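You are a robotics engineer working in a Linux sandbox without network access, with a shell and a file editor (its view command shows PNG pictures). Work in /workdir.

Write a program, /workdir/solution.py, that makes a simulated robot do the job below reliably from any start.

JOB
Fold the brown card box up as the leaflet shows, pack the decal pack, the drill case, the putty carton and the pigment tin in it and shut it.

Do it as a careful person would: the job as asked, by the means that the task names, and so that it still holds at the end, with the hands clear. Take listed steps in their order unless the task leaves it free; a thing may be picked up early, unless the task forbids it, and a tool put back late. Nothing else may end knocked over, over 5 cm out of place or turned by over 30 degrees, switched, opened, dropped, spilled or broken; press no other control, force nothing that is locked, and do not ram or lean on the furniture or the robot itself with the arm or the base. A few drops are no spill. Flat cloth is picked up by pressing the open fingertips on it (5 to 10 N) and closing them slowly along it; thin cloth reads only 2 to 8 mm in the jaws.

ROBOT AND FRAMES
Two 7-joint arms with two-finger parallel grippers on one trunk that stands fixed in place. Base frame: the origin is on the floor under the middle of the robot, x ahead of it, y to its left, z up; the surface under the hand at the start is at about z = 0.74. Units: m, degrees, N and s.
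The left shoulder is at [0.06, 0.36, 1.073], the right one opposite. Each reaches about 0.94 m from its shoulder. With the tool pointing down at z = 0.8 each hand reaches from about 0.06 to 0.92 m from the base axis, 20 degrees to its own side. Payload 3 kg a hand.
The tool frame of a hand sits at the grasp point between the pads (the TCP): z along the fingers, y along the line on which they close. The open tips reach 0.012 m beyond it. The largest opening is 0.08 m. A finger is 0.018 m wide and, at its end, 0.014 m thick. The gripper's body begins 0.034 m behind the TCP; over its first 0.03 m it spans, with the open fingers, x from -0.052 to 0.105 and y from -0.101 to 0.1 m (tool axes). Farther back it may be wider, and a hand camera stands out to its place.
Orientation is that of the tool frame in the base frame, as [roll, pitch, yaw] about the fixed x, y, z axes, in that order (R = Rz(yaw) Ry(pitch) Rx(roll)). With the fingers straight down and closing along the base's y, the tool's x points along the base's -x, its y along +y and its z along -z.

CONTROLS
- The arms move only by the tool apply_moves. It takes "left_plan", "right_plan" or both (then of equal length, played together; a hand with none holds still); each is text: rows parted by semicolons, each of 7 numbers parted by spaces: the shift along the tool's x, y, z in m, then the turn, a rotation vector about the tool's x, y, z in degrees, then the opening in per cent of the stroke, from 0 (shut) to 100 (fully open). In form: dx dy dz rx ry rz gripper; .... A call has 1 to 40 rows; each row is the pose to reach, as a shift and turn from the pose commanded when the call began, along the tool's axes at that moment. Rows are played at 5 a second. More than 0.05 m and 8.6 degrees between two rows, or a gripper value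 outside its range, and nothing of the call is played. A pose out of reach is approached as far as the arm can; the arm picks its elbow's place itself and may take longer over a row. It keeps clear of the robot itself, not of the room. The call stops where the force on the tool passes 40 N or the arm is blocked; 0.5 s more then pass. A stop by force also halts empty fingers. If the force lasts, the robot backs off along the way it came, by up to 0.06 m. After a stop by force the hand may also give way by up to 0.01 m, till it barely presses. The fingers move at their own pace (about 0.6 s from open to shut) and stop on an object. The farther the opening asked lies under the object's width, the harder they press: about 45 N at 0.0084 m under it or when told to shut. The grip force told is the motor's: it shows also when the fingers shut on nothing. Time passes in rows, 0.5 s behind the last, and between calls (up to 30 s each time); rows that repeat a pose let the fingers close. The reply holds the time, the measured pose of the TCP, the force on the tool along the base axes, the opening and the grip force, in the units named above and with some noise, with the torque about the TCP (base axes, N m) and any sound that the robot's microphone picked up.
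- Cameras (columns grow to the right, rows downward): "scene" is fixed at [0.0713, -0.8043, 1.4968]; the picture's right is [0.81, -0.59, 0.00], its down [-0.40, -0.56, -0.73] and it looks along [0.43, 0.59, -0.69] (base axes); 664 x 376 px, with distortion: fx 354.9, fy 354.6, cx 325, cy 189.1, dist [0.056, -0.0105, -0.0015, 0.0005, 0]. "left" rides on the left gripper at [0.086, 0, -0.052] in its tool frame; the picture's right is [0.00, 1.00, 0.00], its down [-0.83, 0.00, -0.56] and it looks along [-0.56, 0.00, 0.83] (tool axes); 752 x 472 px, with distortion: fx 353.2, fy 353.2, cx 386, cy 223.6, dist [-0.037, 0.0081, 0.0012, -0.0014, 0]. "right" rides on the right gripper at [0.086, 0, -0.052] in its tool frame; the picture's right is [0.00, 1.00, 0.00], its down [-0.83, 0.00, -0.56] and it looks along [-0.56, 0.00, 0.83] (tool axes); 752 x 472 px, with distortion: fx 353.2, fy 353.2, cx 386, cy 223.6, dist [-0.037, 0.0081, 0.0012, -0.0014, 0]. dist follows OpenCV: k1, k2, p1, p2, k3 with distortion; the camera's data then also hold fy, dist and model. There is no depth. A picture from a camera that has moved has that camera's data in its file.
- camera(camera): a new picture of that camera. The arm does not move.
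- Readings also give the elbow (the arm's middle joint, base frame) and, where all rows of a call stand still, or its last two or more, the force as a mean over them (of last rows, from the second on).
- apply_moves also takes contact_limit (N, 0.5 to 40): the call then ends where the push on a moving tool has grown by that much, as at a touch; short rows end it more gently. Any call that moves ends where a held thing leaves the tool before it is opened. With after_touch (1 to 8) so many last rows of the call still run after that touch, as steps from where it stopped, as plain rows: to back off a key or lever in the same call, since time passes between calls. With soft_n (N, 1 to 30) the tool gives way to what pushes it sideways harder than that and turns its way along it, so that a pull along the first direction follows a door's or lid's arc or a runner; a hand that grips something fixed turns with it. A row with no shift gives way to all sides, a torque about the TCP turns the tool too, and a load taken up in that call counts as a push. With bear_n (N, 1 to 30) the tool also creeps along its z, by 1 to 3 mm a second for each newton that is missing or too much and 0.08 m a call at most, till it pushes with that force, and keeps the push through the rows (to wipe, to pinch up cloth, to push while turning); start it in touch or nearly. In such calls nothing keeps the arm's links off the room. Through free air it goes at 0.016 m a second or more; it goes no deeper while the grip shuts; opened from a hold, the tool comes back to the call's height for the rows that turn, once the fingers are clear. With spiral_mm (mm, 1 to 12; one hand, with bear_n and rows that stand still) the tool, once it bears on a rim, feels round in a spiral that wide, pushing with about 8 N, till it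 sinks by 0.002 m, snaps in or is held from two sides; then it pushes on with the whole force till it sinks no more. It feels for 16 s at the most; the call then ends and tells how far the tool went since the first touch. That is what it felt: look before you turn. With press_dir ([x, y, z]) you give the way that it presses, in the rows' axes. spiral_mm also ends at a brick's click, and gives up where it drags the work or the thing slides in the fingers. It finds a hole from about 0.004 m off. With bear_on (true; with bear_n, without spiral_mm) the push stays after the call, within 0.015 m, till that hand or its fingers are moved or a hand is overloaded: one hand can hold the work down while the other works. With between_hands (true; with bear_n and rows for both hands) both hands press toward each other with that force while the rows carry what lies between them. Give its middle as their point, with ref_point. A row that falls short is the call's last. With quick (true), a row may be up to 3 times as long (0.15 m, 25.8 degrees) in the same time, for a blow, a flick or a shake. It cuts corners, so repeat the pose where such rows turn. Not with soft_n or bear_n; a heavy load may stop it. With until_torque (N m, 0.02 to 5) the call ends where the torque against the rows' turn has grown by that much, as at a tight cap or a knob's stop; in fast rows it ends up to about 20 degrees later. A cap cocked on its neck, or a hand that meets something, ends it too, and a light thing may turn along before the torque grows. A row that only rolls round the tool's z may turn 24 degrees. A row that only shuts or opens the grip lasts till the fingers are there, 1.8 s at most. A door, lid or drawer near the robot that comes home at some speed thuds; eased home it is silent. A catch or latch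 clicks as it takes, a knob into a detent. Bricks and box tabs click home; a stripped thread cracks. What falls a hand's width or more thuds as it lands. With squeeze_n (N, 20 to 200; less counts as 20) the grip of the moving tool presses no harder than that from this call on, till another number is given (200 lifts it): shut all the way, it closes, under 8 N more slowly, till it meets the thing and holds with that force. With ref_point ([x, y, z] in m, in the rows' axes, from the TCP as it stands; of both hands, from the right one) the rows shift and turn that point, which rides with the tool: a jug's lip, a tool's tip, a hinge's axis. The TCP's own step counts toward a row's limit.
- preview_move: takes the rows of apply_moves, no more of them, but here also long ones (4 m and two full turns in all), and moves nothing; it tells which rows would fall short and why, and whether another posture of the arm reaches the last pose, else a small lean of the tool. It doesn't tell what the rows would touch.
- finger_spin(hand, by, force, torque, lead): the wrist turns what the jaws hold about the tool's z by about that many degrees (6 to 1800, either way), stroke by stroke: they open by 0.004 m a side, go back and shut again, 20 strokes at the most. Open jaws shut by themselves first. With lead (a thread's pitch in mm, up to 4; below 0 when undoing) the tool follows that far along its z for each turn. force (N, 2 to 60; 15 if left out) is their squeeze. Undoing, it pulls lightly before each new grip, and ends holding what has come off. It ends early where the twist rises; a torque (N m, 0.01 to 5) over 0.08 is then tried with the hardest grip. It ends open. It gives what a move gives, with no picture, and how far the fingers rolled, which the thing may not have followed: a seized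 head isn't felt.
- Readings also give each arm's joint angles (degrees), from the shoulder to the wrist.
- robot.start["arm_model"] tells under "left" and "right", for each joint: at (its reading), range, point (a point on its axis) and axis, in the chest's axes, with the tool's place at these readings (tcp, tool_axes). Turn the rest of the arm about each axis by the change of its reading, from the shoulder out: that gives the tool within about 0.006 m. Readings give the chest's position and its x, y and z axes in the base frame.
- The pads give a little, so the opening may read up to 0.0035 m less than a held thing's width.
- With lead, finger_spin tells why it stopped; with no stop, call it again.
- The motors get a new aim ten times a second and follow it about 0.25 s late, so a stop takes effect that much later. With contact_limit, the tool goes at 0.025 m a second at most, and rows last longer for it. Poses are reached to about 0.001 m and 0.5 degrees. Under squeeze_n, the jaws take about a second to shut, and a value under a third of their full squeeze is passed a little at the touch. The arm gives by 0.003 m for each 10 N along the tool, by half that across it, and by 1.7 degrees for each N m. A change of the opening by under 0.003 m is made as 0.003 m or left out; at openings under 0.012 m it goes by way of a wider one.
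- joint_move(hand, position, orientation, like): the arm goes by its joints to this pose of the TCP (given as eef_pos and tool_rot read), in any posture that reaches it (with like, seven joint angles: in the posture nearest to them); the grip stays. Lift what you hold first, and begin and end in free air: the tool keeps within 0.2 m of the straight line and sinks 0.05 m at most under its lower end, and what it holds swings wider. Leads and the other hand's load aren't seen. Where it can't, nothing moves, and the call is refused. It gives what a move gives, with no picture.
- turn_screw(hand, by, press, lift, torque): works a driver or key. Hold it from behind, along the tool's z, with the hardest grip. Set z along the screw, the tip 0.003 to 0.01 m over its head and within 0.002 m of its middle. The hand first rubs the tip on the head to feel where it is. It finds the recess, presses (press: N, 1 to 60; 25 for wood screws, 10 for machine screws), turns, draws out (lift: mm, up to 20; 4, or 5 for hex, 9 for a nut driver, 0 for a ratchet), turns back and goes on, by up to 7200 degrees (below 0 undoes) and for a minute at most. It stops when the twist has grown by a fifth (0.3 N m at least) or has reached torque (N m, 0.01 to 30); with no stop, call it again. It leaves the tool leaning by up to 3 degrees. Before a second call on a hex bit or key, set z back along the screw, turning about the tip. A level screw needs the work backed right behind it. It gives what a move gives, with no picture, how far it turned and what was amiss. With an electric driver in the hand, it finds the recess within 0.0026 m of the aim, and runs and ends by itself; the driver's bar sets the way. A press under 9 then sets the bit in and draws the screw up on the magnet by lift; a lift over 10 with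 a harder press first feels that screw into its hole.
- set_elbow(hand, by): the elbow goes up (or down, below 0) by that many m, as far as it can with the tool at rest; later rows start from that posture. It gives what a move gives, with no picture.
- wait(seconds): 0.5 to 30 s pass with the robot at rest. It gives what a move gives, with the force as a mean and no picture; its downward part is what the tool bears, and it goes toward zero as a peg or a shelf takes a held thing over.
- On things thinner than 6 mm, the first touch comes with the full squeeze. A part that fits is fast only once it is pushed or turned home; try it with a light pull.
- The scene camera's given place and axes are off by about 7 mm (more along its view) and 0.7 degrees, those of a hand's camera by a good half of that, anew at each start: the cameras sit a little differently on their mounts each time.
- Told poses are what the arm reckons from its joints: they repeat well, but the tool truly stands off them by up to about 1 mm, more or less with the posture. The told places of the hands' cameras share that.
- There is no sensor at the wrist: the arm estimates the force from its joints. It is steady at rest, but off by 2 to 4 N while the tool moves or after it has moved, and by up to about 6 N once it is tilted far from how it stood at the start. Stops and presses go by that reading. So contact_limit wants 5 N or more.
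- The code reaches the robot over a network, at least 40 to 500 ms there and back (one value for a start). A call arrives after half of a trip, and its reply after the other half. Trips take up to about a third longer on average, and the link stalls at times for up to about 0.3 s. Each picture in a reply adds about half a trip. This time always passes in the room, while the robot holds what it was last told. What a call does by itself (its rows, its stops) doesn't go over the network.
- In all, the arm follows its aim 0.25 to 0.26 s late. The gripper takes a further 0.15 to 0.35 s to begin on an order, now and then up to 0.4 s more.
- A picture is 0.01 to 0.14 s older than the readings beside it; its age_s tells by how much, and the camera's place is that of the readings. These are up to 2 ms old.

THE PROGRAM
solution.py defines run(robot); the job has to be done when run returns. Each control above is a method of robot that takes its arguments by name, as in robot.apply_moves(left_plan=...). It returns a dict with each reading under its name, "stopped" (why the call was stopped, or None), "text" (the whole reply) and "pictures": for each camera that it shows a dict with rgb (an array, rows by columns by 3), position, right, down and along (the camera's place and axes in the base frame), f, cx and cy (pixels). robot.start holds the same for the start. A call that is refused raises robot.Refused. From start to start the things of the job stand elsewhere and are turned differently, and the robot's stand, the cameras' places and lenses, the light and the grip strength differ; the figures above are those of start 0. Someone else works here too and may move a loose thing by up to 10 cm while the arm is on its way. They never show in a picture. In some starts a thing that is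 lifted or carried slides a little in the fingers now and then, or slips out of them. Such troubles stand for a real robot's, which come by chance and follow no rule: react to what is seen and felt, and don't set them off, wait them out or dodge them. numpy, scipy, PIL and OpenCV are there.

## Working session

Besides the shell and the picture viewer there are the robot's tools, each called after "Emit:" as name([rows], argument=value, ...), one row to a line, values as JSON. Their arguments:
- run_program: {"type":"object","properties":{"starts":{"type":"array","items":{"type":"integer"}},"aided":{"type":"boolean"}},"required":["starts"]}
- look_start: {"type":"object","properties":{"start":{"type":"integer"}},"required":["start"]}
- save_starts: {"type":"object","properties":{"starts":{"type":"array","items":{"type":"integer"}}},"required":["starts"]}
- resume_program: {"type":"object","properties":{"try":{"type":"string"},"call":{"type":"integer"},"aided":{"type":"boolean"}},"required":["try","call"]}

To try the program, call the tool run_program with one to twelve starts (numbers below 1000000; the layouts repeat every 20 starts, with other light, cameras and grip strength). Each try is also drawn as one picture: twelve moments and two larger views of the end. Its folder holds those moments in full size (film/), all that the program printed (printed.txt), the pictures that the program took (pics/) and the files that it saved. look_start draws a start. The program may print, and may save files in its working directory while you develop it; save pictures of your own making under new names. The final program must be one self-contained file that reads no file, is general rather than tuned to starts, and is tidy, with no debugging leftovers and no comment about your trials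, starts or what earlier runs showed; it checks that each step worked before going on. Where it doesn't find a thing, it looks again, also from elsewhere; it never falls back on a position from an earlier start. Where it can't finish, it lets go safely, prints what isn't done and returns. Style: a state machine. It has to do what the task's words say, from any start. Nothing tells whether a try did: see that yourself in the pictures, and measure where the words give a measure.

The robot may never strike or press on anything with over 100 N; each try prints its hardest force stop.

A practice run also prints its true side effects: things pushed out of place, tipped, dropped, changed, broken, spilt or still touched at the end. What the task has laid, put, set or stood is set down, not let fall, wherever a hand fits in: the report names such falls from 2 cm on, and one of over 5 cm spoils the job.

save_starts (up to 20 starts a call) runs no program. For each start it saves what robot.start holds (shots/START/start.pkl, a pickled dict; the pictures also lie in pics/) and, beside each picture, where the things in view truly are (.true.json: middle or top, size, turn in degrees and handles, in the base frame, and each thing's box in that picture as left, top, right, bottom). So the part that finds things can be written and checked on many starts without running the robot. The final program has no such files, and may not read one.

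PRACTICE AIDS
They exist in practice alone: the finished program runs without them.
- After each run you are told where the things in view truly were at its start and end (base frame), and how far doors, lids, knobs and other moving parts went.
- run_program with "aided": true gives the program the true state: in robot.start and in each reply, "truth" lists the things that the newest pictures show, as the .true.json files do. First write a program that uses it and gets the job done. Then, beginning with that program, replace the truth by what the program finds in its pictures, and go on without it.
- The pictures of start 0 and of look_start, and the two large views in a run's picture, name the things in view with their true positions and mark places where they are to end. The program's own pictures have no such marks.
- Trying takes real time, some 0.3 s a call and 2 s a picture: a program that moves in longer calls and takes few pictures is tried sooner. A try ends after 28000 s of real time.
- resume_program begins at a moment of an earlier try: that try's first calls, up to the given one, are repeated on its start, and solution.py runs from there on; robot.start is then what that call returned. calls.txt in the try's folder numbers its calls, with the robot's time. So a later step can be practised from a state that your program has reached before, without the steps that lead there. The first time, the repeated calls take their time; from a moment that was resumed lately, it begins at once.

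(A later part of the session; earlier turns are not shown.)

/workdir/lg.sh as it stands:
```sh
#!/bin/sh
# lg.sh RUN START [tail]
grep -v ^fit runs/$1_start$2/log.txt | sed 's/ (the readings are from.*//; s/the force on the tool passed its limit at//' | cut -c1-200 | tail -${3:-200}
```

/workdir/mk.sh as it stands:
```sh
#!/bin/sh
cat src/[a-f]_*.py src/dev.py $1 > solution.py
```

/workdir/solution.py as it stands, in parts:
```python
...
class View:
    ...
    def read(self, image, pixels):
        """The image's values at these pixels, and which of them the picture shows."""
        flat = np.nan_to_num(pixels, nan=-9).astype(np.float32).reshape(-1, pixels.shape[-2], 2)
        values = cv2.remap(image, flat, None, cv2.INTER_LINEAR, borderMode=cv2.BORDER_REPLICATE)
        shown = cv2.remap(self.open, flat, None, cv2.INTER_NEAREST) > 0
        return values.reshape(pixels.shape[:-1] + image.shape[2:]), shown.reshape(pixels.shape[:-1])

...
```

```bash
cd /workdir; sed -i "s/^MOCK, STOP = .*/MOCK, STOP = 0, ''/" e25.py; ./mk.sh e25.py; python -c "import ast;ast.parse(open('solution.py').read())"; cat ev.py; cat t20.py
```

```text
import pickle,glob,sys,time
for f in sorted(glob.glob('src/[a-e]_*.py')): exec(open(f).read())
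np.set_printoptions(precision=1,suppress=True,linewidth=200)
LR={1:'right ',-1:'left ',0:''}
def hname(k): return {'side wall':LR[k[1]]+'side','wing':LR[k[1]]+'lid wing','flap':'lid flap'}.get(k[0],LR[k[1]]+k[0])
def tframe(T,seen):
    t=T['brown card box']; f=Frame(1000*t['centre'][0],1000*t['centre'][1],t['yaw'])
    P=np.array([f.from_base(1000*np.array(T[n]['centre'])) for n in('brown card box','lid','lid flap','back wall','front wall','wall top','inner wall') if n in seen] or [(0,0,0)])
    if np.ptp(P[:,1])<90: return f
    k,c=np.polyfit(P[:,1],P[:,0],1); return Frame(*f.to_base((c,0,0))[:2],f.yaw-np.clip(np.degrees(k),-.5,.5))
def load(run):
    v=pickle.load(open('runs/'+run+'/views.pkl','rb')); fixes=dict([p for p in v if p.get('fixes')][-1]['fixes']); out=[]
    for i,p in enumerate(v):
        st=p['state']; h=p['cam']
        pose=(1000*np.array(st[h+'_eef_pos']),Rotation.from_euler('xyz',st[h+'_tool_rot'],degrees=True).as_matrix())
        w=View(p,h,pose,1000*st[h+'_finger_gap'],fixes); w.i=i; w.tag=p['tag']; w.p=p
        T=dict(p['all']); seen=[t['name'].replace('brown card box ','') for t in p['truth'] or []]
        if i+1<len(v) and v[i+1]['state'] is st: T.update(v[i+1]['all'])
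        w.T,w.seen=T,seen; w.true=tframe(T,seen) if 'brown card box' in T else None
        w.angles={k:T.get(hname(k),{}).get('now',0) for k in PANELS}; out.append(w)
    return out
def diff(a,b): return np.r_[b.from_base(a.origin)[:2],wrap(a.yaw-b.yaw)]
def draw(w,box,angles,sc=1.,keys=None):
    im=cv2.resize(np.uint8(np.clip(w.rgb*150/np.percentile(w.rgb,60),0,255))[...,::-1],None,fx=sc,fy=sc,interpolation=cv2.INTER_CUBIC)
    m,a,flat=Card(angles).lines(box.from_base(w.eye),keys or [None]+list(PANELS))
    for p,q,f in zip(w.pixels(box.to_base(m-4*a)),w.pixels(box.to_base(m+4*a)),flat):
        if np.isfinite(p+q).all(): cv2.line(im,np.int32(((p+.5)*sc-.5)*16),np.int32(((q+.5)*sc-.5)*16),(255,255,0) if f else (0,255,0),1,cv2.LINE_AA,4)
    cv2.putText(im,'%d %s'%(w.i,w.tag),(4,16),0,.5,(0,255,255),1); return im
def sheet(ims,n):
    ims=list(ims)
    while len(ims)%n: ims.append(ims[0]*0)
    cv2.imwrite('v/a.png',np.vstack([np.hstack(ims[i:i+n]) for i in range(0,len(ims),n)]))
from ev import *
rng=np.random.default_rng(0)
for run in sys.argv[1:]:
    vs=load(run); o=[]
    for w in vs[4:]:
        if w.true is None or 'brown card box' not in w.seen: continue
        if w.told[0][2]>1100: continue
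        t0=time.time(); ang=dict(w.angles); keys=[None]+[k for k in PANELS if hname(k) in w.T]
        if ang['back wall',0]>10: keys=[k for k in keys if not k or ('back wall',0) not in [k]+ancestors(k)]
        card=Card(ang); b=Frame(w.true.x+rng.uniform(-12,12),w.true.y+rng.uniform(-12,12),w.true.yaw+rng.uniform(-4,4))
        b,s=vote([w],b,card,keys,22,6); b,s=vote([w],b,card,keys,4,1.5); d1=diff(b,w.true)
        m=edge_marks(w,b,card,keys); b=fit([(b,[(w,m)])])[0][0]
        o.append('%d%s %.2f n%d %s'%(w.i,w.hand[0],s,len(m[0]),str(diff(b,w.true)).replace('  ',' ')))
    print(run,'%.2fs'%(time.time()-t0),' | '.join(o))
```

Emit:
run_program(starts=[20,23,29,31,38,39], aided=true)

```text
start 20: the program ran to its end; ended at 542 s after 272 calls; force stops 0; side effects: none; picture: runs/072_start20/film.png
truly, at the start (base frame, m): brown card box middle [0.416, -0.226, 0.741], turned 166.0 degrees; decal pack middle [0.406, 0.125, 0.756], turned -54.0 degrees; brown card box inside top [0.415, -0.227, 0.743], turned 166.0 degrees; drill case middle [0.383, 0.053, 0.756], turned -45.0 degrees; putty carton middle [0.464, 0.162, 0.757], turned -47.0 degrees; pigment tin middle [0.299, 0.068, 0.757], turned -50.0 degrees; brown card box left side middle [0.53, -0.255, 0.741], turned to -0.0 degrees (shut 90.0, open 0.0); folded blue t-shirt middle [0.687, 0.341, 0.771], turned -89.0 degrees; brown card box left front ear middle [0.554, -0.16, 0.741], turned to -0.0 degrees (shut 90.0, open 0.0); brown card box left back ear middle [0.506, -0.349, 0.741], turned to 0.0 degrees (shut 90.0, open 0.0); brown card box front wall middle [0.44, -0.13, 0.741], turned to -0.0 degrees (shut 90.0, open 0.0); brown card box back wall middle [0.392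, -0.321, 0.741], turned to -0.0 degrees (shut 90.0, open 0.0); box leaflet middle [0.741, -0.312, 0.873], turned -81.0 degrees; brown card box wall top middle [0.447, -0.101, 0.741], turned to -0.0 degrees (shut 90.0, open 0.0); folded blue t-shirt middle [0.697, 0.345, 0.75], turned -91.0 degrees; brown card box inner wall middle [0.454, -0.073, 0.741], turned to -0.0 degrees (shut 90.0, open 0.0)
truly, at the end (base frame, m): brown card box middle [0.448, -0.225, 0.741], turned -179.0 degrees; brown card box wall top middle [0.447, -0.156, 0.795], turned to 78.9 degrees (shut 90.0, open 0.0); brown card box lid middle [0.448, -0.231, 0.792], turned to 93.9 degrees (shut 90.0, open 0.0); brown card box inner wall middle [0.447, -0.16, 0.77], turned to 100.2 degrees (shut 90.0, open 0.0); brown card box lid flap middle [0.447, -0.164, 0.768], turned to 85.9 degrees (shut 90.0, open 0.0); brown card box front wall middle [0.447, -0.153, 0.768], turned to 89.6 degrees (shut 90.0, open 0.0); brown card box right front ear middle [0.384, -0.157, 0.768], turned to 89.6 degrees (shut 90.0, open 0.0); brown card box right lid wing middle [0.364, -0.23, 0.772], turned to 99.1 degrees (shut 90.0, open 0.0); brown card box left lid wing middle [0.532, -0.227, 0.772], turned to 99.1 degrees (shut 90.0, open 0.0); brown card box right side middle [0.356, -0.226, 0.768], turned to 89.6 degrees (shut 90.0, open 0.0); brown card box left side middle [0.539, -0.223, 0.768], turned to 91.4 degrees (shut 90.0, open 0.0); brown card box back wall middle [0.449, -0.297, 0.768], turned to 88.1 degrees (shut 90.0, open 0.0); brown card box right back ear middle [0.387, -0.294, 0.768], turned to 89.5 degrees (shut 90.0, open 0.0); supplies board middle [0.394, 0.102, 0.744], turned -50.0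 degrees; box leaflet middle [0.761, -0.305, 0.873], turned -84.0 degrees
truly, parts that move: brown card box left side turns from 90 (shut) to 0 (open) degrees: -0 at the start, -0 to 149.3 on the way, 91.4 at the end; brown card box left front ear turns from 90 (shut) to 0 (open) degrees: -0 at the start, -30.6 to 163.3 on the way, 89.6 at the end; brown card box left back ear turns from 90 (shut) to 0 (open) degrees: 0 at the start, -31 to 161.9 on the way, 89.8 at the end; brown card box front wall turns from 90 (shut) to 0 (open) degrees: -0 at the start, -0.1 to 90.6 on the way, 89.6 at the end; brown card box back wall turns from 90 (shut) to 0 (open) degrees: -0 at the start, -0.6 to 90.6 on the way, 88.1 at the end; brown card box wall top turns from 90 (shut) to 0 (open) degrees: -0 at the start, -0.6 to 98 on the way, 78.9 at the end; brown card box inner wall turns from 90 (shut) to 0 (open) degrees: -0 at the start, -0 to 109.8 on the way, 100.2 at the end; brown card box lid turns from 90 (shut) to 0 (open) degrees: 0 at the start, -2 to 93.9 on the way, 93.9 at the end
fold: a move ended early (out of reach)
fold: a move ended early (stopped in row 4 (right hand): the arm was blocked (arm near the robot's body))
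fold: a move ended early (out of reach)
fold: a move ended early (out of reach)
The box is folded, packed and shut.

start 23: the program ran to its end; ended at 557 s after 236 calls; force stops 6, the hardest at 40 N; side effects: none; picture: runs/072_start23/film.png
truly, at the start (base frame, m): brown card box middle [0.437, -0.297, 0.741], turned -8.0 degrees; decal pack middle [0.392, 0.14, 0.756], turned 168.0 degrees; brown card box inside top [0.437, -0.295, 0.743], turned -8.0 degrees; drill case middle [0.362, 0.209, 0.756], turned 177.0 degrees; putty carton middle [0.373, 0.074, 0.757], turned 175.0 degrees; pigment tin middle [0.434, 0.254, 0.757], turned 172.0 degrees; supplies board middle [0.386, 0.165, 0.744], turned 172.0 degrees; box leaflet middle [0.8, -0.192, 0.873], turned -82.0 degrees; brown card box right back ear middle [0.568, -0.218, 0.741], turned to 0.0 degrees (shut 90.0, open 0.0); brown card box right side middle [0.553, -0.314, 0.741], turned to -0.0 degrees (shut 90.0, open 0.0); folded blue t-shirt middle [0.687, 0.341, 0.771], turned -89.0 degrees; brown card box right front ear middle [0.539, -0.411, 0.741], turned to -0.0 degrees (shut 90.0, open 0.0); brown card box right lid wing middle [0.571, -0.121, 0.741], turned to 0.0 degrees (shut 90.0, open 0.0); brown card box lid flap middle [0.478, -0.02, 0.741], turned to 0.0 degrees (shut 90.0, open 0.0); brown card box back wall middle [0.451, -0.2, 0.741], turned to -0.0 degrees (shut 90.0, open 0.0); folded blue t-shirt middle [0.697, 0.345, 0.75], turned -91.0 degrees
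truly, at the end (base frame, m): brown card box middle [0.486, -0.243, 0.741], turned -171.0 degrees; decal pack middle [0.353, 0.163, 0.756], turned 167.0 degrees; brown card box inside top [0.486, -0.244, 0.743], turned -171.0 degrees; drill case middle [0.363, 0.207, 0.756], turned 172.0 degrees; putty carton middle [0.373, 0.074, 0.757], turned 175.0 degrees; pigment tin middle [0.434, 0.254, 0.757], turned 172.0 degrees; brown card box wall top middle [0.475, -0.175, 0.795], turned to 76.3 degrees (shut 90.0, open 0.0); brown card box lid flap middle [0.519, -0.448, 0.888], turned to 52.3 degrees (shut 90.0, open 0.0); brown card box inner wall middle [0.475, -0.179, 0.77], turned to 102.7 degrees (shut 90.0, open 0.0); brown card box front wall middle [0.474, -0.172, 0.768], turned to 89.6 degrees (shut 90.0, open 0.0); brown card box left side middle [0.577, -0.228, 0.768], turned to 88.7 degrees (shut 90.0, open 0.0); brown card box right side middle [0.395, -0.258, 0.768], turned to 88.7 degrees (shut 90.0, open 0.0); brown card box lid middle [0.512, -0.401, 0.822], turned to 0.4 degrees (shut 90.0, open 0.0); brown card box left back ear middle [0.558, -0.298, 0.769], turned to 93.5 degrees (shut 90.0, open 0.0); brown card box right back ear middle [0.435, -0.319, 0.769], turned to 93.0 degrees (shut 90.0, open 0.0); brown card box right lid wing middle [0.428, -0.404, 0.838], turned to 99.9 degrees (shut 90.0, open 0.0)
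truly, parts that move: brown card box right back ear turns from 90 (shut) to 0 (open) degrees: 0 at the start, -31.9 to 165.4 on the way, 93 at the end; brown card box right side turns from 90 (shut) to 0 (open) degrees: -0 at the start, -0.1 to 149.5 on the way, 88.7 at the end; brown card box right front ear turns from 90 (shut) to 0 (open) degrees: -0 at the start, -31.5 to 163.5 on the way, 89.6 at the end; brown card box right lid wing turns from 90 (shut) to 0 (open) degrees: 0 at the start, 0 to 172 on the way, 99.9 at the end; brown card box lid flap turns from 90 (shut) to 0 (open) degrees: 0 at the start, 0 to 102.3 on the way, 52.3 at the end; brown card box back wall turns from 90 (shut) to 0 (open) degrees: -0 at the start, -0.4 to 90.6 on the way, 41.8 at the end; brown card box lid turns from 90 (shut) to 0 (open) degrees: 0 at the start, -1.3 to 12.9 on the way, 0.4 at the end; brown card box left lid wing turns from 90 (shut) to 0 (open) degrees: 0 at the start, 0 to 172 on the way, 99.7 at the end
fold: a move ended early (stopped in row 3 (right hand): the force on the tool passed its limit at 40 N (the readings are from after the stop))
pick: the decal pack is not in the fingers
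pick: a move ended early (stopped in row 7 (left hand): the force on the tool passed its limit at 40 N (the readings are from after the stop))
pick: a move ended early (stopped in row 7 (left hand): the force on the tool passed its limit at 40 N (the readings are from after the stop))
pick: a move ended early (stopped in row 7 (left hand): the force on the tool passed its limit at 40 N (the readings are from after the stop))
pick: a move ended early (stopped in row 7 (left hand): the force on the tool passed its limit at 40 N (the readings are from after the stop))
pick: a move ended early (stopped in row 7 (left hand): the force on the tool passed its limit at 40 N (the readings are from after the stop))
Not done: decal pack, drill case, pigment tin, putty carton, lid

start 29: the program ran to its end; ended at 340 s after 168 calls; force stops 6, the hardest at 44 N; side effects: none; picture: runs/072_start29/film.png
truly, at the start (base frame, m): brown card box middle [0.402, -0.03, 0.741], turned -156.0 degrees; decal pack middle [0.448, 0.274, 0.756], turned 166.0 degrees; brown card box inside top [0.402, -0.032, 0.743], turned -156.0 degrees; drill case middle [0.42, 0.345, 0.756], turned 175.0 degrees; putty carton middle [0.426, 0.209, 0.757], turned 173.0 degrees; pigment tin middle [0.494, 0.387, 0.757], turned 170.0 degrees; box leaflet middle [0.745, -0.15, 0.873], turned -99.0 degrees; brown card box left back ear middle [0.549, -0.071, 0.741], turned to 0.0 degrees (shut 90.0, open 0.0); brown card box left side middle [0.509, 0.018, 0.741], turned to -0.0 degrees (shut 90.0, open 0.0); supplies board middle [0.442, 0.3, 0.744], turned 170.0 degrees; brown card box left lid wing middle [0.579, -0.164, 0.741], turned to 0.0 degrees (shut 90.0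, open 0.0); brown card box back wall middle [0.442, -0.12, 0.741], turned to -0.0 degrees (shut 90.0, open 0.0); brown card box left front ear middle [0.469, 0.107, 0.741], turned to -0.0 degrees (shut 90.0, open 0.0); brown card box lid middle [0.48, -0.205, 0.741], turned to 0.0 degrees (shut 90.0, open 0.0); folded blue t-shirt middle [0.687, 0.49, 0.771], turned -89.0 degrees; brown card box lid flap middle [0.516, -0.285, 0.741], turned to 0.0 degrees (shut 90.0, open 0.0)
truly, at the end (base frame, m): brown card box middle [0.388, -0.018, 0.742], turned 173.0 degrees; decal pack middle [0.448, 0.277, 0.756], turned 165.0 degrees; brown card box inside top [0.388, -0.019, 0.743], turned 173.0 degrees; drill case middle [0.42, 0.348, 0.756], turned 174.0 degrees; putty carton middle [0.425, 0.212, 0.757], turned 172.0 degrees; pigment tin middle [0.494, 0.389, 0.757], turned 169.0 degrees; brown card box lid middle [0.365, -0.207, 0.741], turned to 0.0 degrees (shut 90.0, open 0.0); brown card box right front ear middle [0.332, 0.056, 0.77], turned to 94.5 degrees (shut 90.0, open 0.0); brown card box left front ear middle [0.46, 0.04, 0.77], turned to 94.4 degrees (shut 90.0, open 0.0); brown card box lid flap middle [0.354, -0.295, 0.742], turned to 0.3 degrees (shut 90.0, open 0.0); brown card box back wall middle [0.376, -0.115, 0.742], turned to -0.0 degrees (shut 90.0, open 0.0); brown card box front wall middle [0.4, 0.08, 0.742], turned to 0.1 degrees (shut 90.0, open 0.0); brown card box right back ear middle [0.316, -0.076, 0.77], turned to 93.4 degrees (shut 90.0, open 0.0); brown card box left back ear middle [0.444, -0.091, 0.77], turned to 94.1 degrees (shut 90.0, open 0.0); brown card box left side middle [0.481, -0.029, 0.768], turned to 86.4 degrees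 (shut 90.0, open 0.0); brown card box right side middle [0.295, -0.006, 0.768], turned to 85.7 degrees (shut 90.0, open 0.0)
truly, parts that move: brown card box left back ear turns from 90 (shut) to 0 (open) degrees: 0 at the start, -29.9 to 163.4 on the way, 94.1 at the end; brown card box left side turns from 90 (shut) to 0 (open) degrees: -0 at the start, -0 to 149 on the way, 86.4 at the end; brown card box left lid wing turns from 90 (shut) to 0 (open) degrees: 0 at the start, 0 to 0.2 on the way, 0.2 at the end; brown card box back wall turns from 90 (shut) to 0 (open) degrees: -0 at the start, -0.1 to 0.2 on the way, -0 at the end; brown card box left front ear turns from 90 (shut) to 0 (open) degrees: -0 at the start, -29.6 to 163.5 on the way, 94.4 at the end; brown card box lid turns from 90 (shut) to 0 (open) degrees: 0 at the start, 0 to 0.1 on the way, 0 at the end; brown card box lid flap turns from 90 (shut) to 0 (open) degrees: 0 at the start, 0 to 0.3 on the way, 0.3 at the end; brown card box inner wall turns from 90 (shut) to 0 (open) degrees: -0 at the start, -0 to 0.8 on the way, 0.3 at the end
fold: a move ended early (stopped in row 7 (left hand): the force on the tool passed its limit at 44 N (the readings are from after the stop))
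fold: a move ended early (stopped in row 7 (left hand): the force on the tool passed its limit at 41 N (the readings are from after the stop))
fold: a move ended early (stopped in row 7 (left hand): the force on the tool passed its limit at 40 N (the readings are from after the stop))
fold: a move ended early (stopped in row 7 (left hand): the force on the tool passed its limit at 40 N (the readings are from after the stop))
fold: a move ended early (stopped in row 15 (left hand): the force on the tool passed its limit at 40 N (the readings are from after the stop))
fold: a move ended early (stopped in row 7 (left hand): the force on the tool passed its limit at 43 N (the readings are from after the stop))
Not done: front wall, inner wall, wing, flap, back wall, decal pack, drill case, pigment tin, putty carton, lid

start 31: the program ran to its end; ended at 500 s after 227 calls; force stops 1, the hardest at 40 N; side effects: none; picture: runs/072_start31/film.png
truly, at the start (base frame, m): brown card box middle [0.358, -0.06, 0.741], turned -176.0 degrees; decal pack middle [0.447, 0.24, 0.756], turned 70.0 degrees; brown card box inside top [0.359, -0.061, 0.743], turned -176.0 degrees; drill case middle [0.52, 0.26, 0.756], turned 79.0 degrees; putty carton middle [0.385, 0.269, 0.757], turned 77.0 degrees; pigment tin middle [0.554, 0.183, 0.757], turned 74.0 degrees; brown card box left side middle [0.476, -0.052, 0.741], turned to -0.0 degrees (shut 90.0, open 0.0); brown card box left back ear middle [0.483, -0.149, 0.741], turned to 0.0 degrees (shut 90.0, open 0.0); supplies board middle [0.473, 0.243, 0.744], turned 74.0 degrees; brown card box left front ear middle [0.47, 0.045, 0.741], turned to -0.0 degrees (shut 90.0, open 0.0); brown card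 box back wall middle [0.365, -0.158, 0.741], turned to -0.0 degrees (shut 90.0, open 0.0); brown card box front wall middle [0.352, 0.038, 0.741], turned to -0.0 degrees (shut 90.0, open 0.0); brown card box left lid wing middle [0.478, -0.247, 0.741], turned to 0.0 degrees (shut 90.0, open 0.0); brown card box wall top middle [0.35, 0.068, 0.741], turned to -0.0 degrees (shut 90.0, open 0.0); folded blue t-shirt middle [0.687, 0.491, 0.771], turned -89.0 degrees; brown card box lid middle [0.371, -0.25, 0.741], turned to 0.0 degrees (shut 90.0, open 0.0)
truly, at the end (base frame, m): brown card box middle [0.537, -0.153, 0.741], turned -180.0 degrees; brown card box wall top middle [0.537, -0.085, 0.795], turned to 79.5 degrees (shut 90.0, open 0.0); brown card box lid middle [0.537, -0.161, 0.799], turned to 88.5 degrees (shut 90.0, open 0.0); brown card box lid flap middle [0.537, -0.093, 0.782], turned to 90.5 degrees (shut 90.0, open 0.0); brown card box inner wall middle [0.537, -0.089, 0.77], turned to 99.6 degrees (shut 90.0, open 0.0); brown card box front wall middle [0.537, -0.081, 0.768], turned to 89.6 degrees (shut 90.0, open 0.0); brown card box right front ear middle [0.474, -0.085, 0.769], turned to 89.6 degrees (shut 90.0, open 0.0); brown card box right lid wing middle [0.453, -0.156, 0.78], turned to 98.9 degrees (shut 90.0, open 0.0); brown card box left lid wing middle [0.62, -0.156, 0.78], turned to 99.3 degrees (shut 90.0, open 0.0); brown card box right side middle [0.445, -0.153, 0.768], turned to 88.9 degrees (shut 90.0, open 0.0); brown card box left side middle [0.627, -0.153, 0.768], turned to 91.4 degrees (shut 90.0, open 0.0); brown card box back wall middle [0.537, -0.226, 0.768], turned to 87.4 degrees (shut 90.0, open 0.0); brown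 card box right back ear middle [0.474, -0.222, 0.769], turned to 89.8 degrees (shut 90.0, open 0.0); box leaflet middle [0.778, -0.102, 0.873], turned -95.0 degrees; supplies board middle [0.473, 0.243, 0.744], turned 74.0 degrees
truly, parts that move: brown card box left side turns from 90 (shut) to 0 (open) degrees: -0 at the start, -0 to 150 on the way, 91.4 at the end; brown card box left back ear turns from 90 (shut) to 0 (open) degrees: 0 at the start, -33.5 to 164.7 on the way, 90.1 at the end; brown card box left front ear turns from 90 (shut) to 0 (open) degrees: -0 at the start, -33.1 to 166.1 on the way, 89.6 at the end; brown card box back wall turns from 90 (shut) to 0 (open) degrees: -0 at the start, -0.2 to 90.6 on the way, 87.4 at the end; brown card box front wall turns from 90 (shut) to 0 (open) degrees: -0 at the start, -0.1 to 90.7 on the way, 89.6 at the end; brown card box left lid wing turns from 90 (shut) to 0 (open) degrees: 0 at the start, 0 to 172 on the way, 99.3 at the end; brown card box wall top turns from 90 (shut) to 0 (open) degrees: -0 at the start, -0.7 to 98.2 on the way, 79.5 at the end; brown card box lid turns from 90 (shut) to 0 (open) degrees: 0 at the start, -1.3 to 88.5 on the way, 88.5 at the end
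pick: a move ended early (stopped in row 4 (left hand): the held thing left the tool)
put: a move ended early (stopped in row 8 (left hand): the force on the tool passed its limit at 40 N (the readings are from after the stop))
The box is folded, packed and shut.

start 38: the program ran to its end; ended at 532 s after 257 calls; force stops 3, the hardest at 40 N; side effects: none; picture: runs/072_start38/film.png
truly, at the start (base frame, m): brown card box middle [0.689, -0.217, 0.741], turned 145.0 degrees; decal pack middle [0.635, 0.142, 0.756], turned 171.0 degrees; brown card box inside top [0.688, -0.218, 0.743], turned 145.0 degrees; drill case middle [0.6, 0.209, 0.756], turned -180.0 degrees; putty carton middle [0.619, 0.075, 0.757], turned 178.0 degrees; pigment tin middle [0.67, 0.259, 0.757], turned 175.0 degrees; supplies board middle [0.627, 0.167, 0.744], turned 175.0 degrees; brown card box right back ear middle [0.537, -0.229, 0.741], turned to 0.0 degrees (shut 90.0, open 0.0); brown card box right side middle [0.593, -0.149, 0.741], turned to 0.0 degrees (shut 90.0, open 0.0); brown card box back wall middle [0.633, -0.297, 0.741], turned to -0.0 degrees (shut 90.0, open 0.0); brown card box right lid wing middle [0.49, -0.314, 0.741], turned to 0.0 degrees (shut 90.0, open 0.0); brown card box right front ear middle [0.649, -0.069, 0.741], turned to -0.0 degrees (shut 90.0, open 0.0); brown card box lid middle [0.579, -0.373, 0.741], turned to -0.0 degrees (shut 90.0, open 0.0); brown card box front wall middle [0.746, -0.137, 0.741], turned to -0.0 degrees (shut 90.0, open 0.0); brown card box wall top middle [0.763, -0.112, 0.741], turned to -0.0 degrees (shut 90.0, open 0.0); brown card box left back ear middle [0.73, -0.365, 0.741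], turned to 0.0 degrees (shut 90.0, open 0.0)
truly, at the end (base frame, m): brown card box middle [0.593, -0.181, 0.742], turned 180.0 degrees; decal pack middle [0.635, 0.142, 0.756], turned 171.0 degrees; brown card box inside top [0.593, -0.183, 0.743], turned 180.0 degrees; drill case middle [0.6, 0.209, 0.756], turned -180.0 degrees; pigment tin middle [0.67, 0.259, 0.757], turned 175.0 degrees; brown card box lid flap middle [0.591, -0.461, 0.742], turned to 0.8 degrees (shut 90.0, open 0.0); brown card box lid middle [0.592, -0.373, 0.742], turned to 0.0 degrees (shut 90.0, open 0.0); brown card box inner wall middle [0.594, -0.037, 0.782], turned to 3.0 degrees (shut 90.0, open 0.0); brown card box left front ear middle [0.658, -0.115, 0.771], turned to 93.4 degrees (shut 90.0, open 0.0); brown card box right front ear middle [0.53, -0.115, 0.769], turned to 93.4 degrees (shut 90.0, open 0.0); brown card box wall top middle [0.594, -0.057, 0.76], turned to 27.8 degrees (shut 90.0, open 0.0); brown card box front wall middle [0.593, -0.085, 0.75], turned to 18.0 degrees (shut 90.0, open 0.0); brown card box right lid wing middle [0.485, -0.375, 0.742], turned to 0.5 degrees (shut 90.0, open 0.0); brown card box left lid wing middle [0.699, -0.377, 0.742], turned to 0.6 degrees (shut 90.0, open 0.0); brown card box left side middle [0.687, -0.182, 0.768], turned to 84.4 degrees (shut 90.0, open 0.0); brown card box right side middle [0.501, -0.181, 0.768], turned to 88.3 degrees (shut 90.0, open 0.0)
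truly, parts that move: brown card box right back ear turns from 90 (shut) to 0 (open) degrees: 0 at the start, -35.2 to 165.4 on the way, 92.8 at the end; brown card box right side turns from 90 (shut) to 0 (open) degrees: 0 at the start, 0 to 150.4 on the way, 88.3 at the end; brown card box back wall turns from 90 (shut) to 0 (open) degrees: -0 at the start, -0.5 to 7.7 on the way, -0.1 at the end; brown card box right lid wing turns from 90 (shut) to 0 (open) degrees: 0 at the start, 0 to 0.6 on the way, 0.5 at the end; brown card box right front ear turns from 90 (shut) to 0 (open) degrees: -0 at the start, -34.9 to 162.9 on the way, 93.4 at the end; brown card box lid turns from 90 (shut) to 0 (open) degrees: -0 at the start, -0.2 to 8.7 on the way, 0 at the end; brown card box front wall turns from 90 (shut) to 0 (open) degrees: -0 at the start, -0.7 to 53.9 on the way, 18 at the end; brown card box wall top turns from 90 (shut) to 0 (open) degrees: -0 at the start, -0.7 to 69.5 on the way, 27.8 at the end
place: a move ended early (stopped in row 2 (right hand): the force on the tool passed its limit at 40 N (the readings are from after the stop))
fold: the inner wall is not in the fingers
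fold: the inner wall is not in the fingers
back_off: a move ended early (stopped in row 6 (right hand): the force on the tool passed its limit at 40 N (the readings are from after the stop))
fold: a move ended early (stopped in row 26 (right hand): the force on the tool passed its limit at 40 N (the readings are from after the stop))
fold: a move ended early (out of reach)
Not done: inner wall, wing, flap, back wall, decal pack, drill case, pigment tin, putty carton, lid

start 39: the program ran to its end; ended at 410 s after 196 calls; force stops 0; side effects: none; picture: runs/072_start39/film.png
truly, at the start (base frame, m): brown card box middle [0.419, -0.207, 0.741], turned 166.0 degrees; decal pack middle [0.433, 0.175, 0.756], turned -7.0 degrees; brown card box inside top [0.419, -0.209, 0.743], turned 166.0 degrees; drill case middle [0.469, 0.109, 0.756], turned 2.0 degrees; putty carton middle [0.446, 0.242, 0.757], turned 0.0 degrees; pigment tin middle [0.401, 0.057, 0.757], turned -3.0 degrees; brown card box left side middle [0.533, -0.236, 0.741], turned to -0.0 degrees (shut 90.0, open 0.0); brown card box left back ear middle [0.509, -0.331, 0.741], turned to 0.0 degrees (shut 90.0, open 0.0); brown card box left front ear middle [0.558, -0.142, 0.741], turned to -0.0 degrees (shut 90.0, open 0.0); box leaflet middle [0.834, -0.146, 0.873], turned -83.0 degrees; supplies board middle [0.441, 0.15, 0.744], turned -3.0 degrees; brown card box left lid wing middle [0.474, -0.422, 0.741], turned to 0.0 degrees (shut 90.0, open 0.0); brown card box back wall middle [0.395, -0.302, 0.741], turned to -0.0 degrees (shut 90.0, open 0.0); brown card box front wall middle [0.443, -0.112, 0.741], turned to -0.0 degrees (shut 90.0, open 0.0); brown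 card box wall top middle [0.451, -0.083, 0.741], turned to -0.0 degrees (shut 90.0, open 0.0); brown card box lid middle [0.371, -0.392, 0.741], turned to -0.0 degrees (shut 90.0, open 0.0)
truly, at the end (base frame, m): brown card box middle [0.542, -0.193, 0.741], turned 179.0 degrees; decal pack middle [0.583, -0.181, 0.751], turned 0.0 degrees; brown card box inside top [0.542, -0.194, 0.743], turned 179.0 degrees; drill case middle [0.469, 0.109, 0.756], turned 2.0 degrees; putty carton middle [0.446, 0.242, 0.757], turned 0.0 degrees; pigment tin middle [0.401, 0.057, 0.757], turned -3.0 degrees; brown card box wall top middle [0.543, -0.124, 0.795], turned to 79.0 degrees (shut 90.0, open 0.0); brown card box left side middle [0.634, -0.193, 0.768], turned to 88.8 degrees (shut 90.0, open 0.0); brown card box inner wall middle [0.543, -0.128, 0.77], turned to 100.1 degrees (shut 90.0, open 0.0); brown card box front wall middle [0.543, -0.121, 0.768], turned to 89.6 degrees (shut 90.0, open 0.0); brown card box left back ear middle [0.604, -0.26, 0.769], turned to 93.6 degrees (shut 90.0, open 0.0); brown card box left lid wing middle [0.624, -0.345, 0.837], turned to 99.5 degrees (shut 90.0, open 0.0); brown card box back wall middle [0.541, -0.284, 0.759], turned to 40.8 degrees (shut 90.0, open 0.0); brown card box right back ear middle [0.479, -0.258, 0.768], turned to 93.5 degrees (shut 90.0, open 0.0); brown card box right side middle [0.45, -0.192, 0.768], turned to 89.1 degrees (shut 90.0, open 0.0); brown card box lid middle [0.54, -0.355, 0.82], turned to 0.2 degrees (shut 90.0, open 0.0)
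truly, parts that move: brown card box left side turns from 90 (shut) to 0 (open) degrees: -0 at the start, -0.1 to 149.4 on the way, 88.8 at the end; brown card box left back ear turns from 90 (shut) to 0 (open) degrees: 0 at the start, -31.4 to 162.7 on the way, 93.6 at the end; brown card box left front ear turns from 90 (shut) to 0 (open) degrees: -0 at the start, -31.1 to 162.8 on the way, 89.6 at the end; brown card box left lid wing turns from 90 (shut) to 0 (open) degrees: 0 at the start, 0 to 172 on the way, 99.5 at the end; brown card box back wall turns from 90 (shut) to 0 (open) degrees: -0 at the start, -0.8 to 90.6 on the way, 40.8 at the end; brown card box front wall turns from 90 (shut) to 0 (open) degrees: -0 at the start, -0.2 to 90.6 on the way, 89.6 at the end; brown card box wall top turns from 90 (shut) to 0 (open) degrees: -0 at the start, -0.7 to 98.2 on the way, 79 at the end; brown card box lid turns from 90 (shut) to 0 (open) degrees: -0 at the start, -1 to 12.8 on the way, 0.2 at the end
pick: a move ended early (out of reach)
find_box: a move ended early (stopped in row 1 (left hand): the arm was blocked (arm near the other arm))
find_box: a move ended early (stopped in row 1 (left hand): the arm was blocked (arm near the other arm))
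find_box: a move ended early (stopped in row 1 (left hand): the arm was blocked (arm near the other arm))
find_box: a move ended early (stopped in row 1 (left hand): the arm was blocked (arm near the other arm))
find_box: a move ended early (stopped in row 1 (left hand): the arm was blocked (arm near the other arm))
find_box: a move ended early (stopped in row 1 (left hand): the arm was blocked (arm near the other arm))
find_box: a move ended early (stopped in row 1 (left hand): the arm was blocked (arm near the other arm))
find_box: a move ended early (stopped in row 1 (left hand): the arm was blocked (arm near the other arm))
find_box: a move ended early (stopped in row 1 (left hand): the arm was blocked (arm near the other arm))
find_box: a move ended early (stopped in row 1 (left hand): the arm was blocked (arm near the other arm))
find_box: a move ended early (stopped in row 1 (left hand): the arm was blocked (arm near the other arm))
find_box: a move ended early (stopped in row 1 (left hand): the arm was blocked (arm near the other arm))
find_box: a move ended early (stopped in row 1 (left hand): the arm was blocked (arm near the other arm))
Not done: drill case, pigment tin, putty carton, lid
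```

```bash
cd /workdir; ./lg.sh 072 20 | grep -n -B3 -A6 '!!' | cut -c1-170 | head -80
```

```text
74-#142 287s grip l[0 -69 36] g10 F[0 0 2] r[-1 251 160] g80 F[1 0 0]
75-== fold [('wing', 1)]
76-   >> 144 ['right hand out of reach, approached as far as the arm can: row 3 (row 3: joint 3 at its end (1 is at the shoulder); short by 0.005']
77:!! a move ended early (out of reach)
78-#144 292s trouble l[0 -71 36] g10 F[-2 -3 2] r[80 215 11] g80 F[0 1 -2] L=-2 w+=13 | box [-1.2 -0.8 0.6] 3
79-== back_off [('wing', 1)]
80-   >> 145 ['right hand out of reach, approached as far as the arm can: row 5 (row 5: joint 3 at its end (1 is at the shoulder); short by 0.005']
81-#150 302s find_box l[0 -69 190] g80 F[0 0 0] r[0 251 160] g80 F[0 0 -1] L=0 | box [1.1 1.8 -0.8] 
82-#151 308s tray l[0 -68 36] g10 F[-1 -1 1]
83-#153 308s grip r[0 249 160] g80 F[-1 -1 0]
84-== fold [('wing', 1)]
85-   >> 154 ["stopped in row 4 (right hand): the arm was blocked (arm near the robot's body); the commanded pose is now the measured one"]
86:!! a move ended early (stopped in row 4 (right hand): the arm was blocked (arm near the robot's body))
87-#154 311s trouble l[1 -70 36] g10 F[-1 -1 4] r[76 223 124] g80 F[1 -1 0] w+=1 | box [1. -0.1 -0. ] 4
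88-== back_off [('wing', 1)]
89-#158 317s find_box l[0 -70 190] g80 F[1 -1 0] r[1 250 160] g80 F[1 -1 0]
90-#159 322s tray l[0 -66 36] g10 F[-1 -1 1] | box [-0.5 2.1 0. ] 
91-#161 323s grip
92-== fold [('wing', 1)]
93-   >> 163 ['right hand out of reach, approached as far as the arm can: row 3 (row 3: joint 3 at its end (1 is at the shoulder); short by 0.005']
94:!! a move ended early (out of reach)
95-#163 328s trouble l[0 -73 37] g10 F[-2 -4 3] r[79 215 9] g80 F[2 3 -1] w+=14 | box [-0.4 -4. 0.3] 3
96-== back_off [('wing', 1)]
97-   >> 164 ['right hand out of reach, approached as far as the arm can: row 5 (row 5: joint 3 at its end (1 is at the shoulder); short by 0.005']
98-#169 338s find_box l[0 -70 190] g80 F[-1 -2 0] r[0 251 160] g80 F[1 -1 0] | box [1.9 -0.3 -1. ] 
99-#170 343s tray l[-1 -67 36] g10 F[0 0 1]
100-#172 344s grip r[0 250 160] g80 F[-1 0 0]
101-== fold [('wing', 1)]
102-   >> 173 ['right hand out of reach, approached as far as the arm can: row 5 (row 5: joint 3, 7 at its end (1 is at the shoulder); short by 0.']
103:!! a move ended early (out of reach)
104-#173 346s trouble l[-1 -73 37] g10 F[-2 -1 1] r[99 215 78] g80 F[1 -2 -1] w+=1 | box [-0.4 -1. 0.1] 8
105-== back_off [('wing', 1)]
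106-untwist right [  70    8  -84  145    2   30 -112] [  -7    0   -8  145  -13   31 -101]
107-#179 358s find_box l[0 -70 190] g80 F[-1 -2 -1] r[0 250 161] g80 F[1 0 -2]
108-#180 363s tray l[0 -67 36] g10 F[-1 -2 1]
109-#182 364s grip
```

```bash
cd /workdir; ./lg.sh 072 23 400 | grep -B4 -A4 '!!' | cut -c1-170 | head -50; echo ------29;  ./lg.sh 072 29 400 | grep -B5 -A3 '!!' | cut -c1-170 | head -30
```

```text
untwist right [  66   13  -78  143   12   31 -120] [   0    2  -14  143  -12   31 -102]
#138 332s grip r[0 250 160] g80 F[0 -1 0] | box [-0.7 1.1 0.2] 
== fold [('wing', 1)]
   >> 141 ['stopped in row 3 (right hand):  40 N
!! a move ended early (stopped in row 3 (right hand):  40 N
#141 340s trouble r[78 216 4] g75 F[1 0 -1] w+=32 | box [-1. -1.8 0.9] 
== back_off [('wing', 1)]
untwist right [  72   37  -83  139   46   42 -144] [   0    3  -15  142  -11   31 -103]
#148 356s find_box l[0 -71 190] g80 F[0 0 0] r[0 251 160] g80 F[0 -1 0] w+=15
--
#178 439s held r[0 75 64] g30 F[1 5 2] B=91 L=6 | box [0.1 -2. 0.3] 1
#183 448s find_box l[0 -60 190] g80 F[0 1 1] r[0 353 125] g80 F[1 0 0] L=0 | box [0.3 -0. 0.2] 
== pick [('decal pack', 0)]
#189 462s grip decal pack l[30 -393 16] g0 F[0 -1 0] r[-70 -2 458] g80 F[1 0 2]
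!! the decal pack is not in the fingers
#189 462s trouble
== back_off [('decal pack', 0)]
#194 471s find_box l[0 -60 189] g80 F[0 0 1] r[0 354 126] g80 F[0 0 0]
== pick [('decal pack', 0)]
   >> 199 ['stopped in row 7 (left hand):  40 N
!! a move ended early (stopped in row 7 (left hand):  40 N
#199 480s trouble l[69 -410 24] g28 F[0 -1 5] B=42
== back_off [('decal pack', 0)]
#204 489s find_box l[1 -61 189] g80 F[0 -1 1]
== pick [('decal pack', 0)]
   >> 207 ['stopped in row 7 (left hand):  40 N
!! a move ended early (stopped in row 7 (left hand):  40 N
#207 497s trouble l[69 -412 24] g36 F[1 0 1]
== back_off [('decal pack', 0)]
#212 506s find_box l[0 -60 190] g80 F[-1 -2 0]
== pick [('decal pack', 0)]
   >> 215 ['stopped in row 7 (left hand):  40 N
!! a move ended early (stopped in row 7 (left hand):  40 N
#215 514s trouble l[67 -412 25] g28 F[1 0 3]
== back_off [('decal pack', 0)]
#220 523s find_box l[-1 -60 188] g80 F[1 0 0]
== pick [('decal pack', 0)]
   >> 223 ['stopped in row 7 (left hand):  40 N
!! a move ended early (stopped in row 7 (left hand):  40 N
#223 530s trouble l[65 -421 25] g42 F[-1 -1 1] r[0 352 125] g80 F[1 0 1]
== back_off [('decal pack', 0)]
#228 539s find_box l[-2 -60 190] g80 F[-1 -2 1]
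== pick [('decal pack', 0)]
   >> 231 ['stopped in row 7 (left hand):  40 N
!! a move ended early (stopped in row 7 (left hand):  40 N
#231 547s trouble l[65 -424 25] g44 F[1 0 1]
== back_off [('decal pack', 0)]
#236 556s find_box l[-1 -60 189] g80 F[0 -2 2]
== leave [('decal pack', 0)]
------29
== fold [('front ear', -1)]
#91 194s pinched l[-87 -40 20] g15 F[0 -1 0] ef-=164
#94 197s fold l[-40 -69 190] g80 F[0 0 -2] ef-=94
== fold [('front wall', 0)]
   >> 96 ['stopped in row 7 (left hand):  44 N
!! a move ended early (stopped in row 7 (left hand):  44 N
#96 203s trouble l[0 -153 8] g80 F[-1 -4 4] r[-1 197 6] g80 F[0 -3 2]
== back_off [('front wall', 0)]
#103 216s find_box l[0 -70 191] g80 F[0 -2 -1] r[0 190 170] g80 F[1 -1 0]
#107 222s hold r[1 197 5] g80 F[-5 -3 21]
== fold [('front wall', 0)]
   >> 109 ['stopped in row 7 (left hand):  41 N
!! a move ended early (stopped in row 7 (left hand):  41 N
#109 228s trouble l[-2 -152 8] g80 F[-1 -2 0] r[1 197 5] g80 F[0 0 0]
== back_off [('front wall', 0)]
#116 241s find_box l[0 -69 190] g80 F[-1 -1 -1] r[0 190 170] g80 F[1 -1 -1]
#120 246s hold r[0 196 5] g80 F[-5 -3 23]
== fold [('front wall', 0)]
   >> 122 ['stopped in row 7 (left hand):  40 N
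!! a move ended early (stopped in row 7 (left hand):  40 N
#122 252s trouble l[-2 -151 8] g80 F[-1 -1 2] r[0 196 5] g80 F[-1 -1 2]
== back_off [('front wall', 0)]
#129 265s find_box l[0 -69 190] g80 F[0 0 -1] r[0 190 170] g80 F[0 -1 0]
#133 271s hold r[0 197 5] g80 F[-4 -3 19]
== fold [('front wall', 0)]
   >> 135 ['stopped in row 7 (left hand):  40 N
!! a move ended early (stopped in row 7 (left hand):  40 N
#135 276s trouble l[0 -153 8] g80 F[-1 -2 3] r[0 197 6] g80 F[1 -2 2]
== back_off [('front wall', 0)]
untwist left [ 144    9 -100  140    4   46  -56] [ 68  -2 -24 140  -9  46 -45]
```

```bash
cd /workdir; ./lg.sh 072 38 400 | grep -B3 -A2 '!!' | cut -c1-170 | head -48; echo ------39;  ./lg.sh 072 39 400 | grep -B4 -A3 '!!' | cut -c1-220 | head -16; echo ---31; ./lg.sh 072 31 400 | tail -42 | cut -c1-150
```

```text
   >> 32 ['left hand out of reach, approached as far as the arm can: row 3 (row 3: the arm is stretched; short by 0.02 m and 1.0 degrees)']
#33 59s fold l[44 -61 172] g80 F[0 -2 -1] S+=88 eb+=-14 ef+=-13
   >> 34 ['left hand out of reach, approached as far as the arm can: row 1 (row 1: the arm is stretched; short by 0.028 m and 3.0 degrees)', 'stopped in row 2 (right hand
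!! a move ended early (stopped in row 2 (right hand):  40 N
#34 61s trouble l[47 -68 171] g80 F[-1 0 -2] r[1 142 6] g80 F[1 -1 1] | box [3. 1. 0.3] 
== back_off [('side crease', -1)]
--
#130 259s lag 0.2 table 1.2 l[-1 -151 3] g80 F[0 -2 6]
#132 262s lifted l[-2 -130 39] g80 F[0 -10 1] r[0 198 5] g80 F[-3 2 20] F=6 T=15 I=14 | box [-0.2 2. -0.2] 
#133 269s gripped l[-1 -128 19] g0 F[0 1 -1] F=1 T=1 I=1
!! the inner wall is not in the fingers
#133 269s trouble
== back_off [('front wall', 0)]
--
#147 294s lag 0.2 table 1.3 l[0 -150 3] g80 F[2 1 9]
#149 298s lifted l[-1 -128 39] g80 F[2 -10 2] r[1 200 5] g80 F[-4 1 20] F=6 T=16 I=15 | box [-0.5 3. -0.5] 
#150 304s gripped l[0 -126 19] g9 F[0 0 0] T=53 I=9 | box [-0.7 5. -0.6] 1
!! the inner wall is not in the fingers
#150 304s trouble
== back_off [('front wall', 0)]
   >> 152 ['stopped in row 6 (right hand):  40 N
!! a move ended early (stopped in row 6 (right hand):  40 N
#152 309s trouble l[-1 -126 99] g23 F[0 0 -2] r[2 201 6] g80 F[-1 -2 1] T=36 I=6 B=7 L=8 | box [-0.6 9. -0.5] 16
== back_off [('front wall', 0)]
--
#165 332s lag -0.2 table 1.2 l[-1 -150 3] g80 F[3 -1 6]
#167 335s lifted l[-1 -124 38] g80 F[0 -1 -1] F=2 T=36
   >> 168 ['stopped in row 26 (right hand):  40 N
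!! a move ended early (stopped in row 26 (right hand):  40 N
#168 341s trouble l[0 -124 19] g6 F[-1 1 -1] r[0 198 6] g80 F[-1 -1 2] F=7 T=58 I=12 | box [-0.5 5. 0.3] 
== back_off [('front wall', 0)]
--
#184 370s lifted l[0 -125 38] g80 F[0 -2 -1] F=2 T=36
#185 377s gripped l[0 -126 20] g3 F[-1 3 -1] F=6 T=70 I=14
   >> 186 ['left hand out of reach, approached as far as the arm can: row 6 (row 6: the arm is stretched; short by 0.006 m and 3.0 degrees)']
!! a move ended early (out of reach)
#186 379s trouble l[1 -94 62] g2 F[-3 -3 0] F=54 T=56 I=8 B=2
== back_off [('front wall', 0)]
------39
#182 398s put l[-40 -11 139] g47 F[2 1 0]
decal pack [-40.7 -12.5  11. ] 0.7260652626346484 0
== pick [('drill case', 0)]
   >> 183 ['left hand out of reach, approached as far as the arm can: row 1 (row 1: the arm would meet the other arm; short by 0.007 m and 0.0']
!! a move ended early (out of reach)
#183 400s trouble l[-40 -11 152] g47 F[0 0 0]
== back_off [('drill case', 0)]
   >> 184 ['left hand out of reach, approached as far as the arm can: row 1 (row 1: the arm would meet the other arm; short by 0.005 m and 6.0', 'right hand out of reach, approached as far as the arm 
!! a move ended early (stopped in row 1 (left hand): the arm was blocked (arm near the other arm))
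#184 400s trouble l[-40 -11 152] g80 F[0 0 0]
== back_off [('drill case', 0)]
   >> 185 ['left hand out of reach, approached as far as the arm can: row 1 (row 1: the arm would meet the other arm; short by 0.005 m and 6.0', 'right hand out of reach, approached as far as the arm 
!! a move ended early (stopped in row 1 (left hand): the arm was blocked (arm near the other arm))
#185 401s trouble
== back_off [('drill case', 0)]
   >> 186 ['left hand out of reach, approached as far as the arm can: row 1 (row 1: the arm would meet the other arm; short by 0.005 m and 6.0', 'right hand out of reach, approached as far as the arm 
---31
#171 386s put l[-40 -10 130] g38 F[0 0 3] B=41
#172 388s set l[-40 -11 12] g38 F[0 1 1]
#174 391s put l[-40 -11 141] g47 F[0 0 0]
decal pack [-38.8 -10.8  11. ] -0.23412251497083503 0
== pick [('drill case', 0)]
#177 399s grip drill case l[-13 -410 18] g35 F[0 0 3]
#180 404s put l[41 -13 130] g35 F[0 1 2]
#181 407s set l[41 -13 13] g35 F[0 0 3]
#183 410s put l[42 -13 140] g43 F[0 0 0]
drill case [ 42.2 -12.4  11. ] -0.23412251497083503 0
== pick [('pigment tin', 0)]
#186 417s grip pigment tin l[-42 -332 18] g37 F[0 -1 2]
#189 421s put l[39 36 128] g37 F[0 -1 1]
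#190 424s set l[39 36 13] g37 F[0 -2 2]
#192 427s put l[39 36 140] g46 F[0 1 1]
pigment tin [39.  36.9 12. ] 28.76741451947737 0
== pick [('putty carton', 0)]
#195 434s grip putty carton l[121 -426 18] g25 F[1 1 2]
   >> 196 ['stopped in row 4 (left hand): the held thing left the tool; the commanded pose is now the measured one']
!! a move ended early (stopped in row 4 (left hand): the held thing left the tool)
#196 436s trouble l[121 -427 100] g0 F[-1 1 0]
== back_off [('putty carton', 0)]
#200 442s find_box l[-1 -61 190] g80 F[0 0 0] r[-1 351 126] g80 F[1 1 -2]
== pick [('putty carton', 0)]
#203 450s grip putty carton l[120 -426 17] g25 F[-1 -2 2]
#206 456s put l[-26 43 128] g25 F[-2 0 3]
   >> 207 ['stopped in row 8 (left hand):  40 N
!! a move ended early (stopped in row 8 (left hand):  40 N
#207 459s trouble l[-26 42 18] g25 F[0 0 2] eb-=88 B=35 | box [-3.8 7.2 -2.3] 
== back_off [('putty carton', 0)]
#212 468s find_box l[0 -60 190] g80 F[-1 1 1] r[2 354 125] g80 F[-1 0 -1] | box [-4.9 11.3 -3.1] 
putty carton [-24.5  33.1  12. ] 1.8047280324119868 0
== shut [('lid', 0)]
#214 470s shut l[0 -60 190] g80 F[0 -1 0]
#215 475s steady l[-1 -71 57] g50 F[0 -3 21] r[0 248 70] g80 F[1 2 0] | box [-0.6 -2. -0.2] 
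#216 478s 132 r[0 61 77] g80 F[1 2 2] eb-=90 B=90 L=38
#218 482s 150 l[0 -130 150] g50 F[-2 2 0] r[0 46 60] g80 F[2 3 3] L=57 | box [-0.6 -4. -0.2] 
#219 485s bent l[-1 -56 94] g50 F[-1 -4 5] r[-1 48 59] g80 F[2 4 0] eb+=89 B=84 L=68 fl=94 | box [-0.6 1. -0.2] 
#220 487s lowered l[0 -63 65] g50 F[-2 -4 3] r[-1 43 54] g80 F[2 4 3] L=77 fl=96
#223 494s shut l[0 -120 110] g50 F[-1 1 3] r[-1 35 49] g80 F[4 3 17] eb+=93 B=90 L=86 fl=94 | box [-1.6 -5. -0.2] 
#227 499s find_box l[0 -60 191] g80 F[-1 1 2] r[0 353 126] g80 F[1 -1 0] L=88 fl=90 | box [-1.6 -8. -0.2] 
== leave []
```

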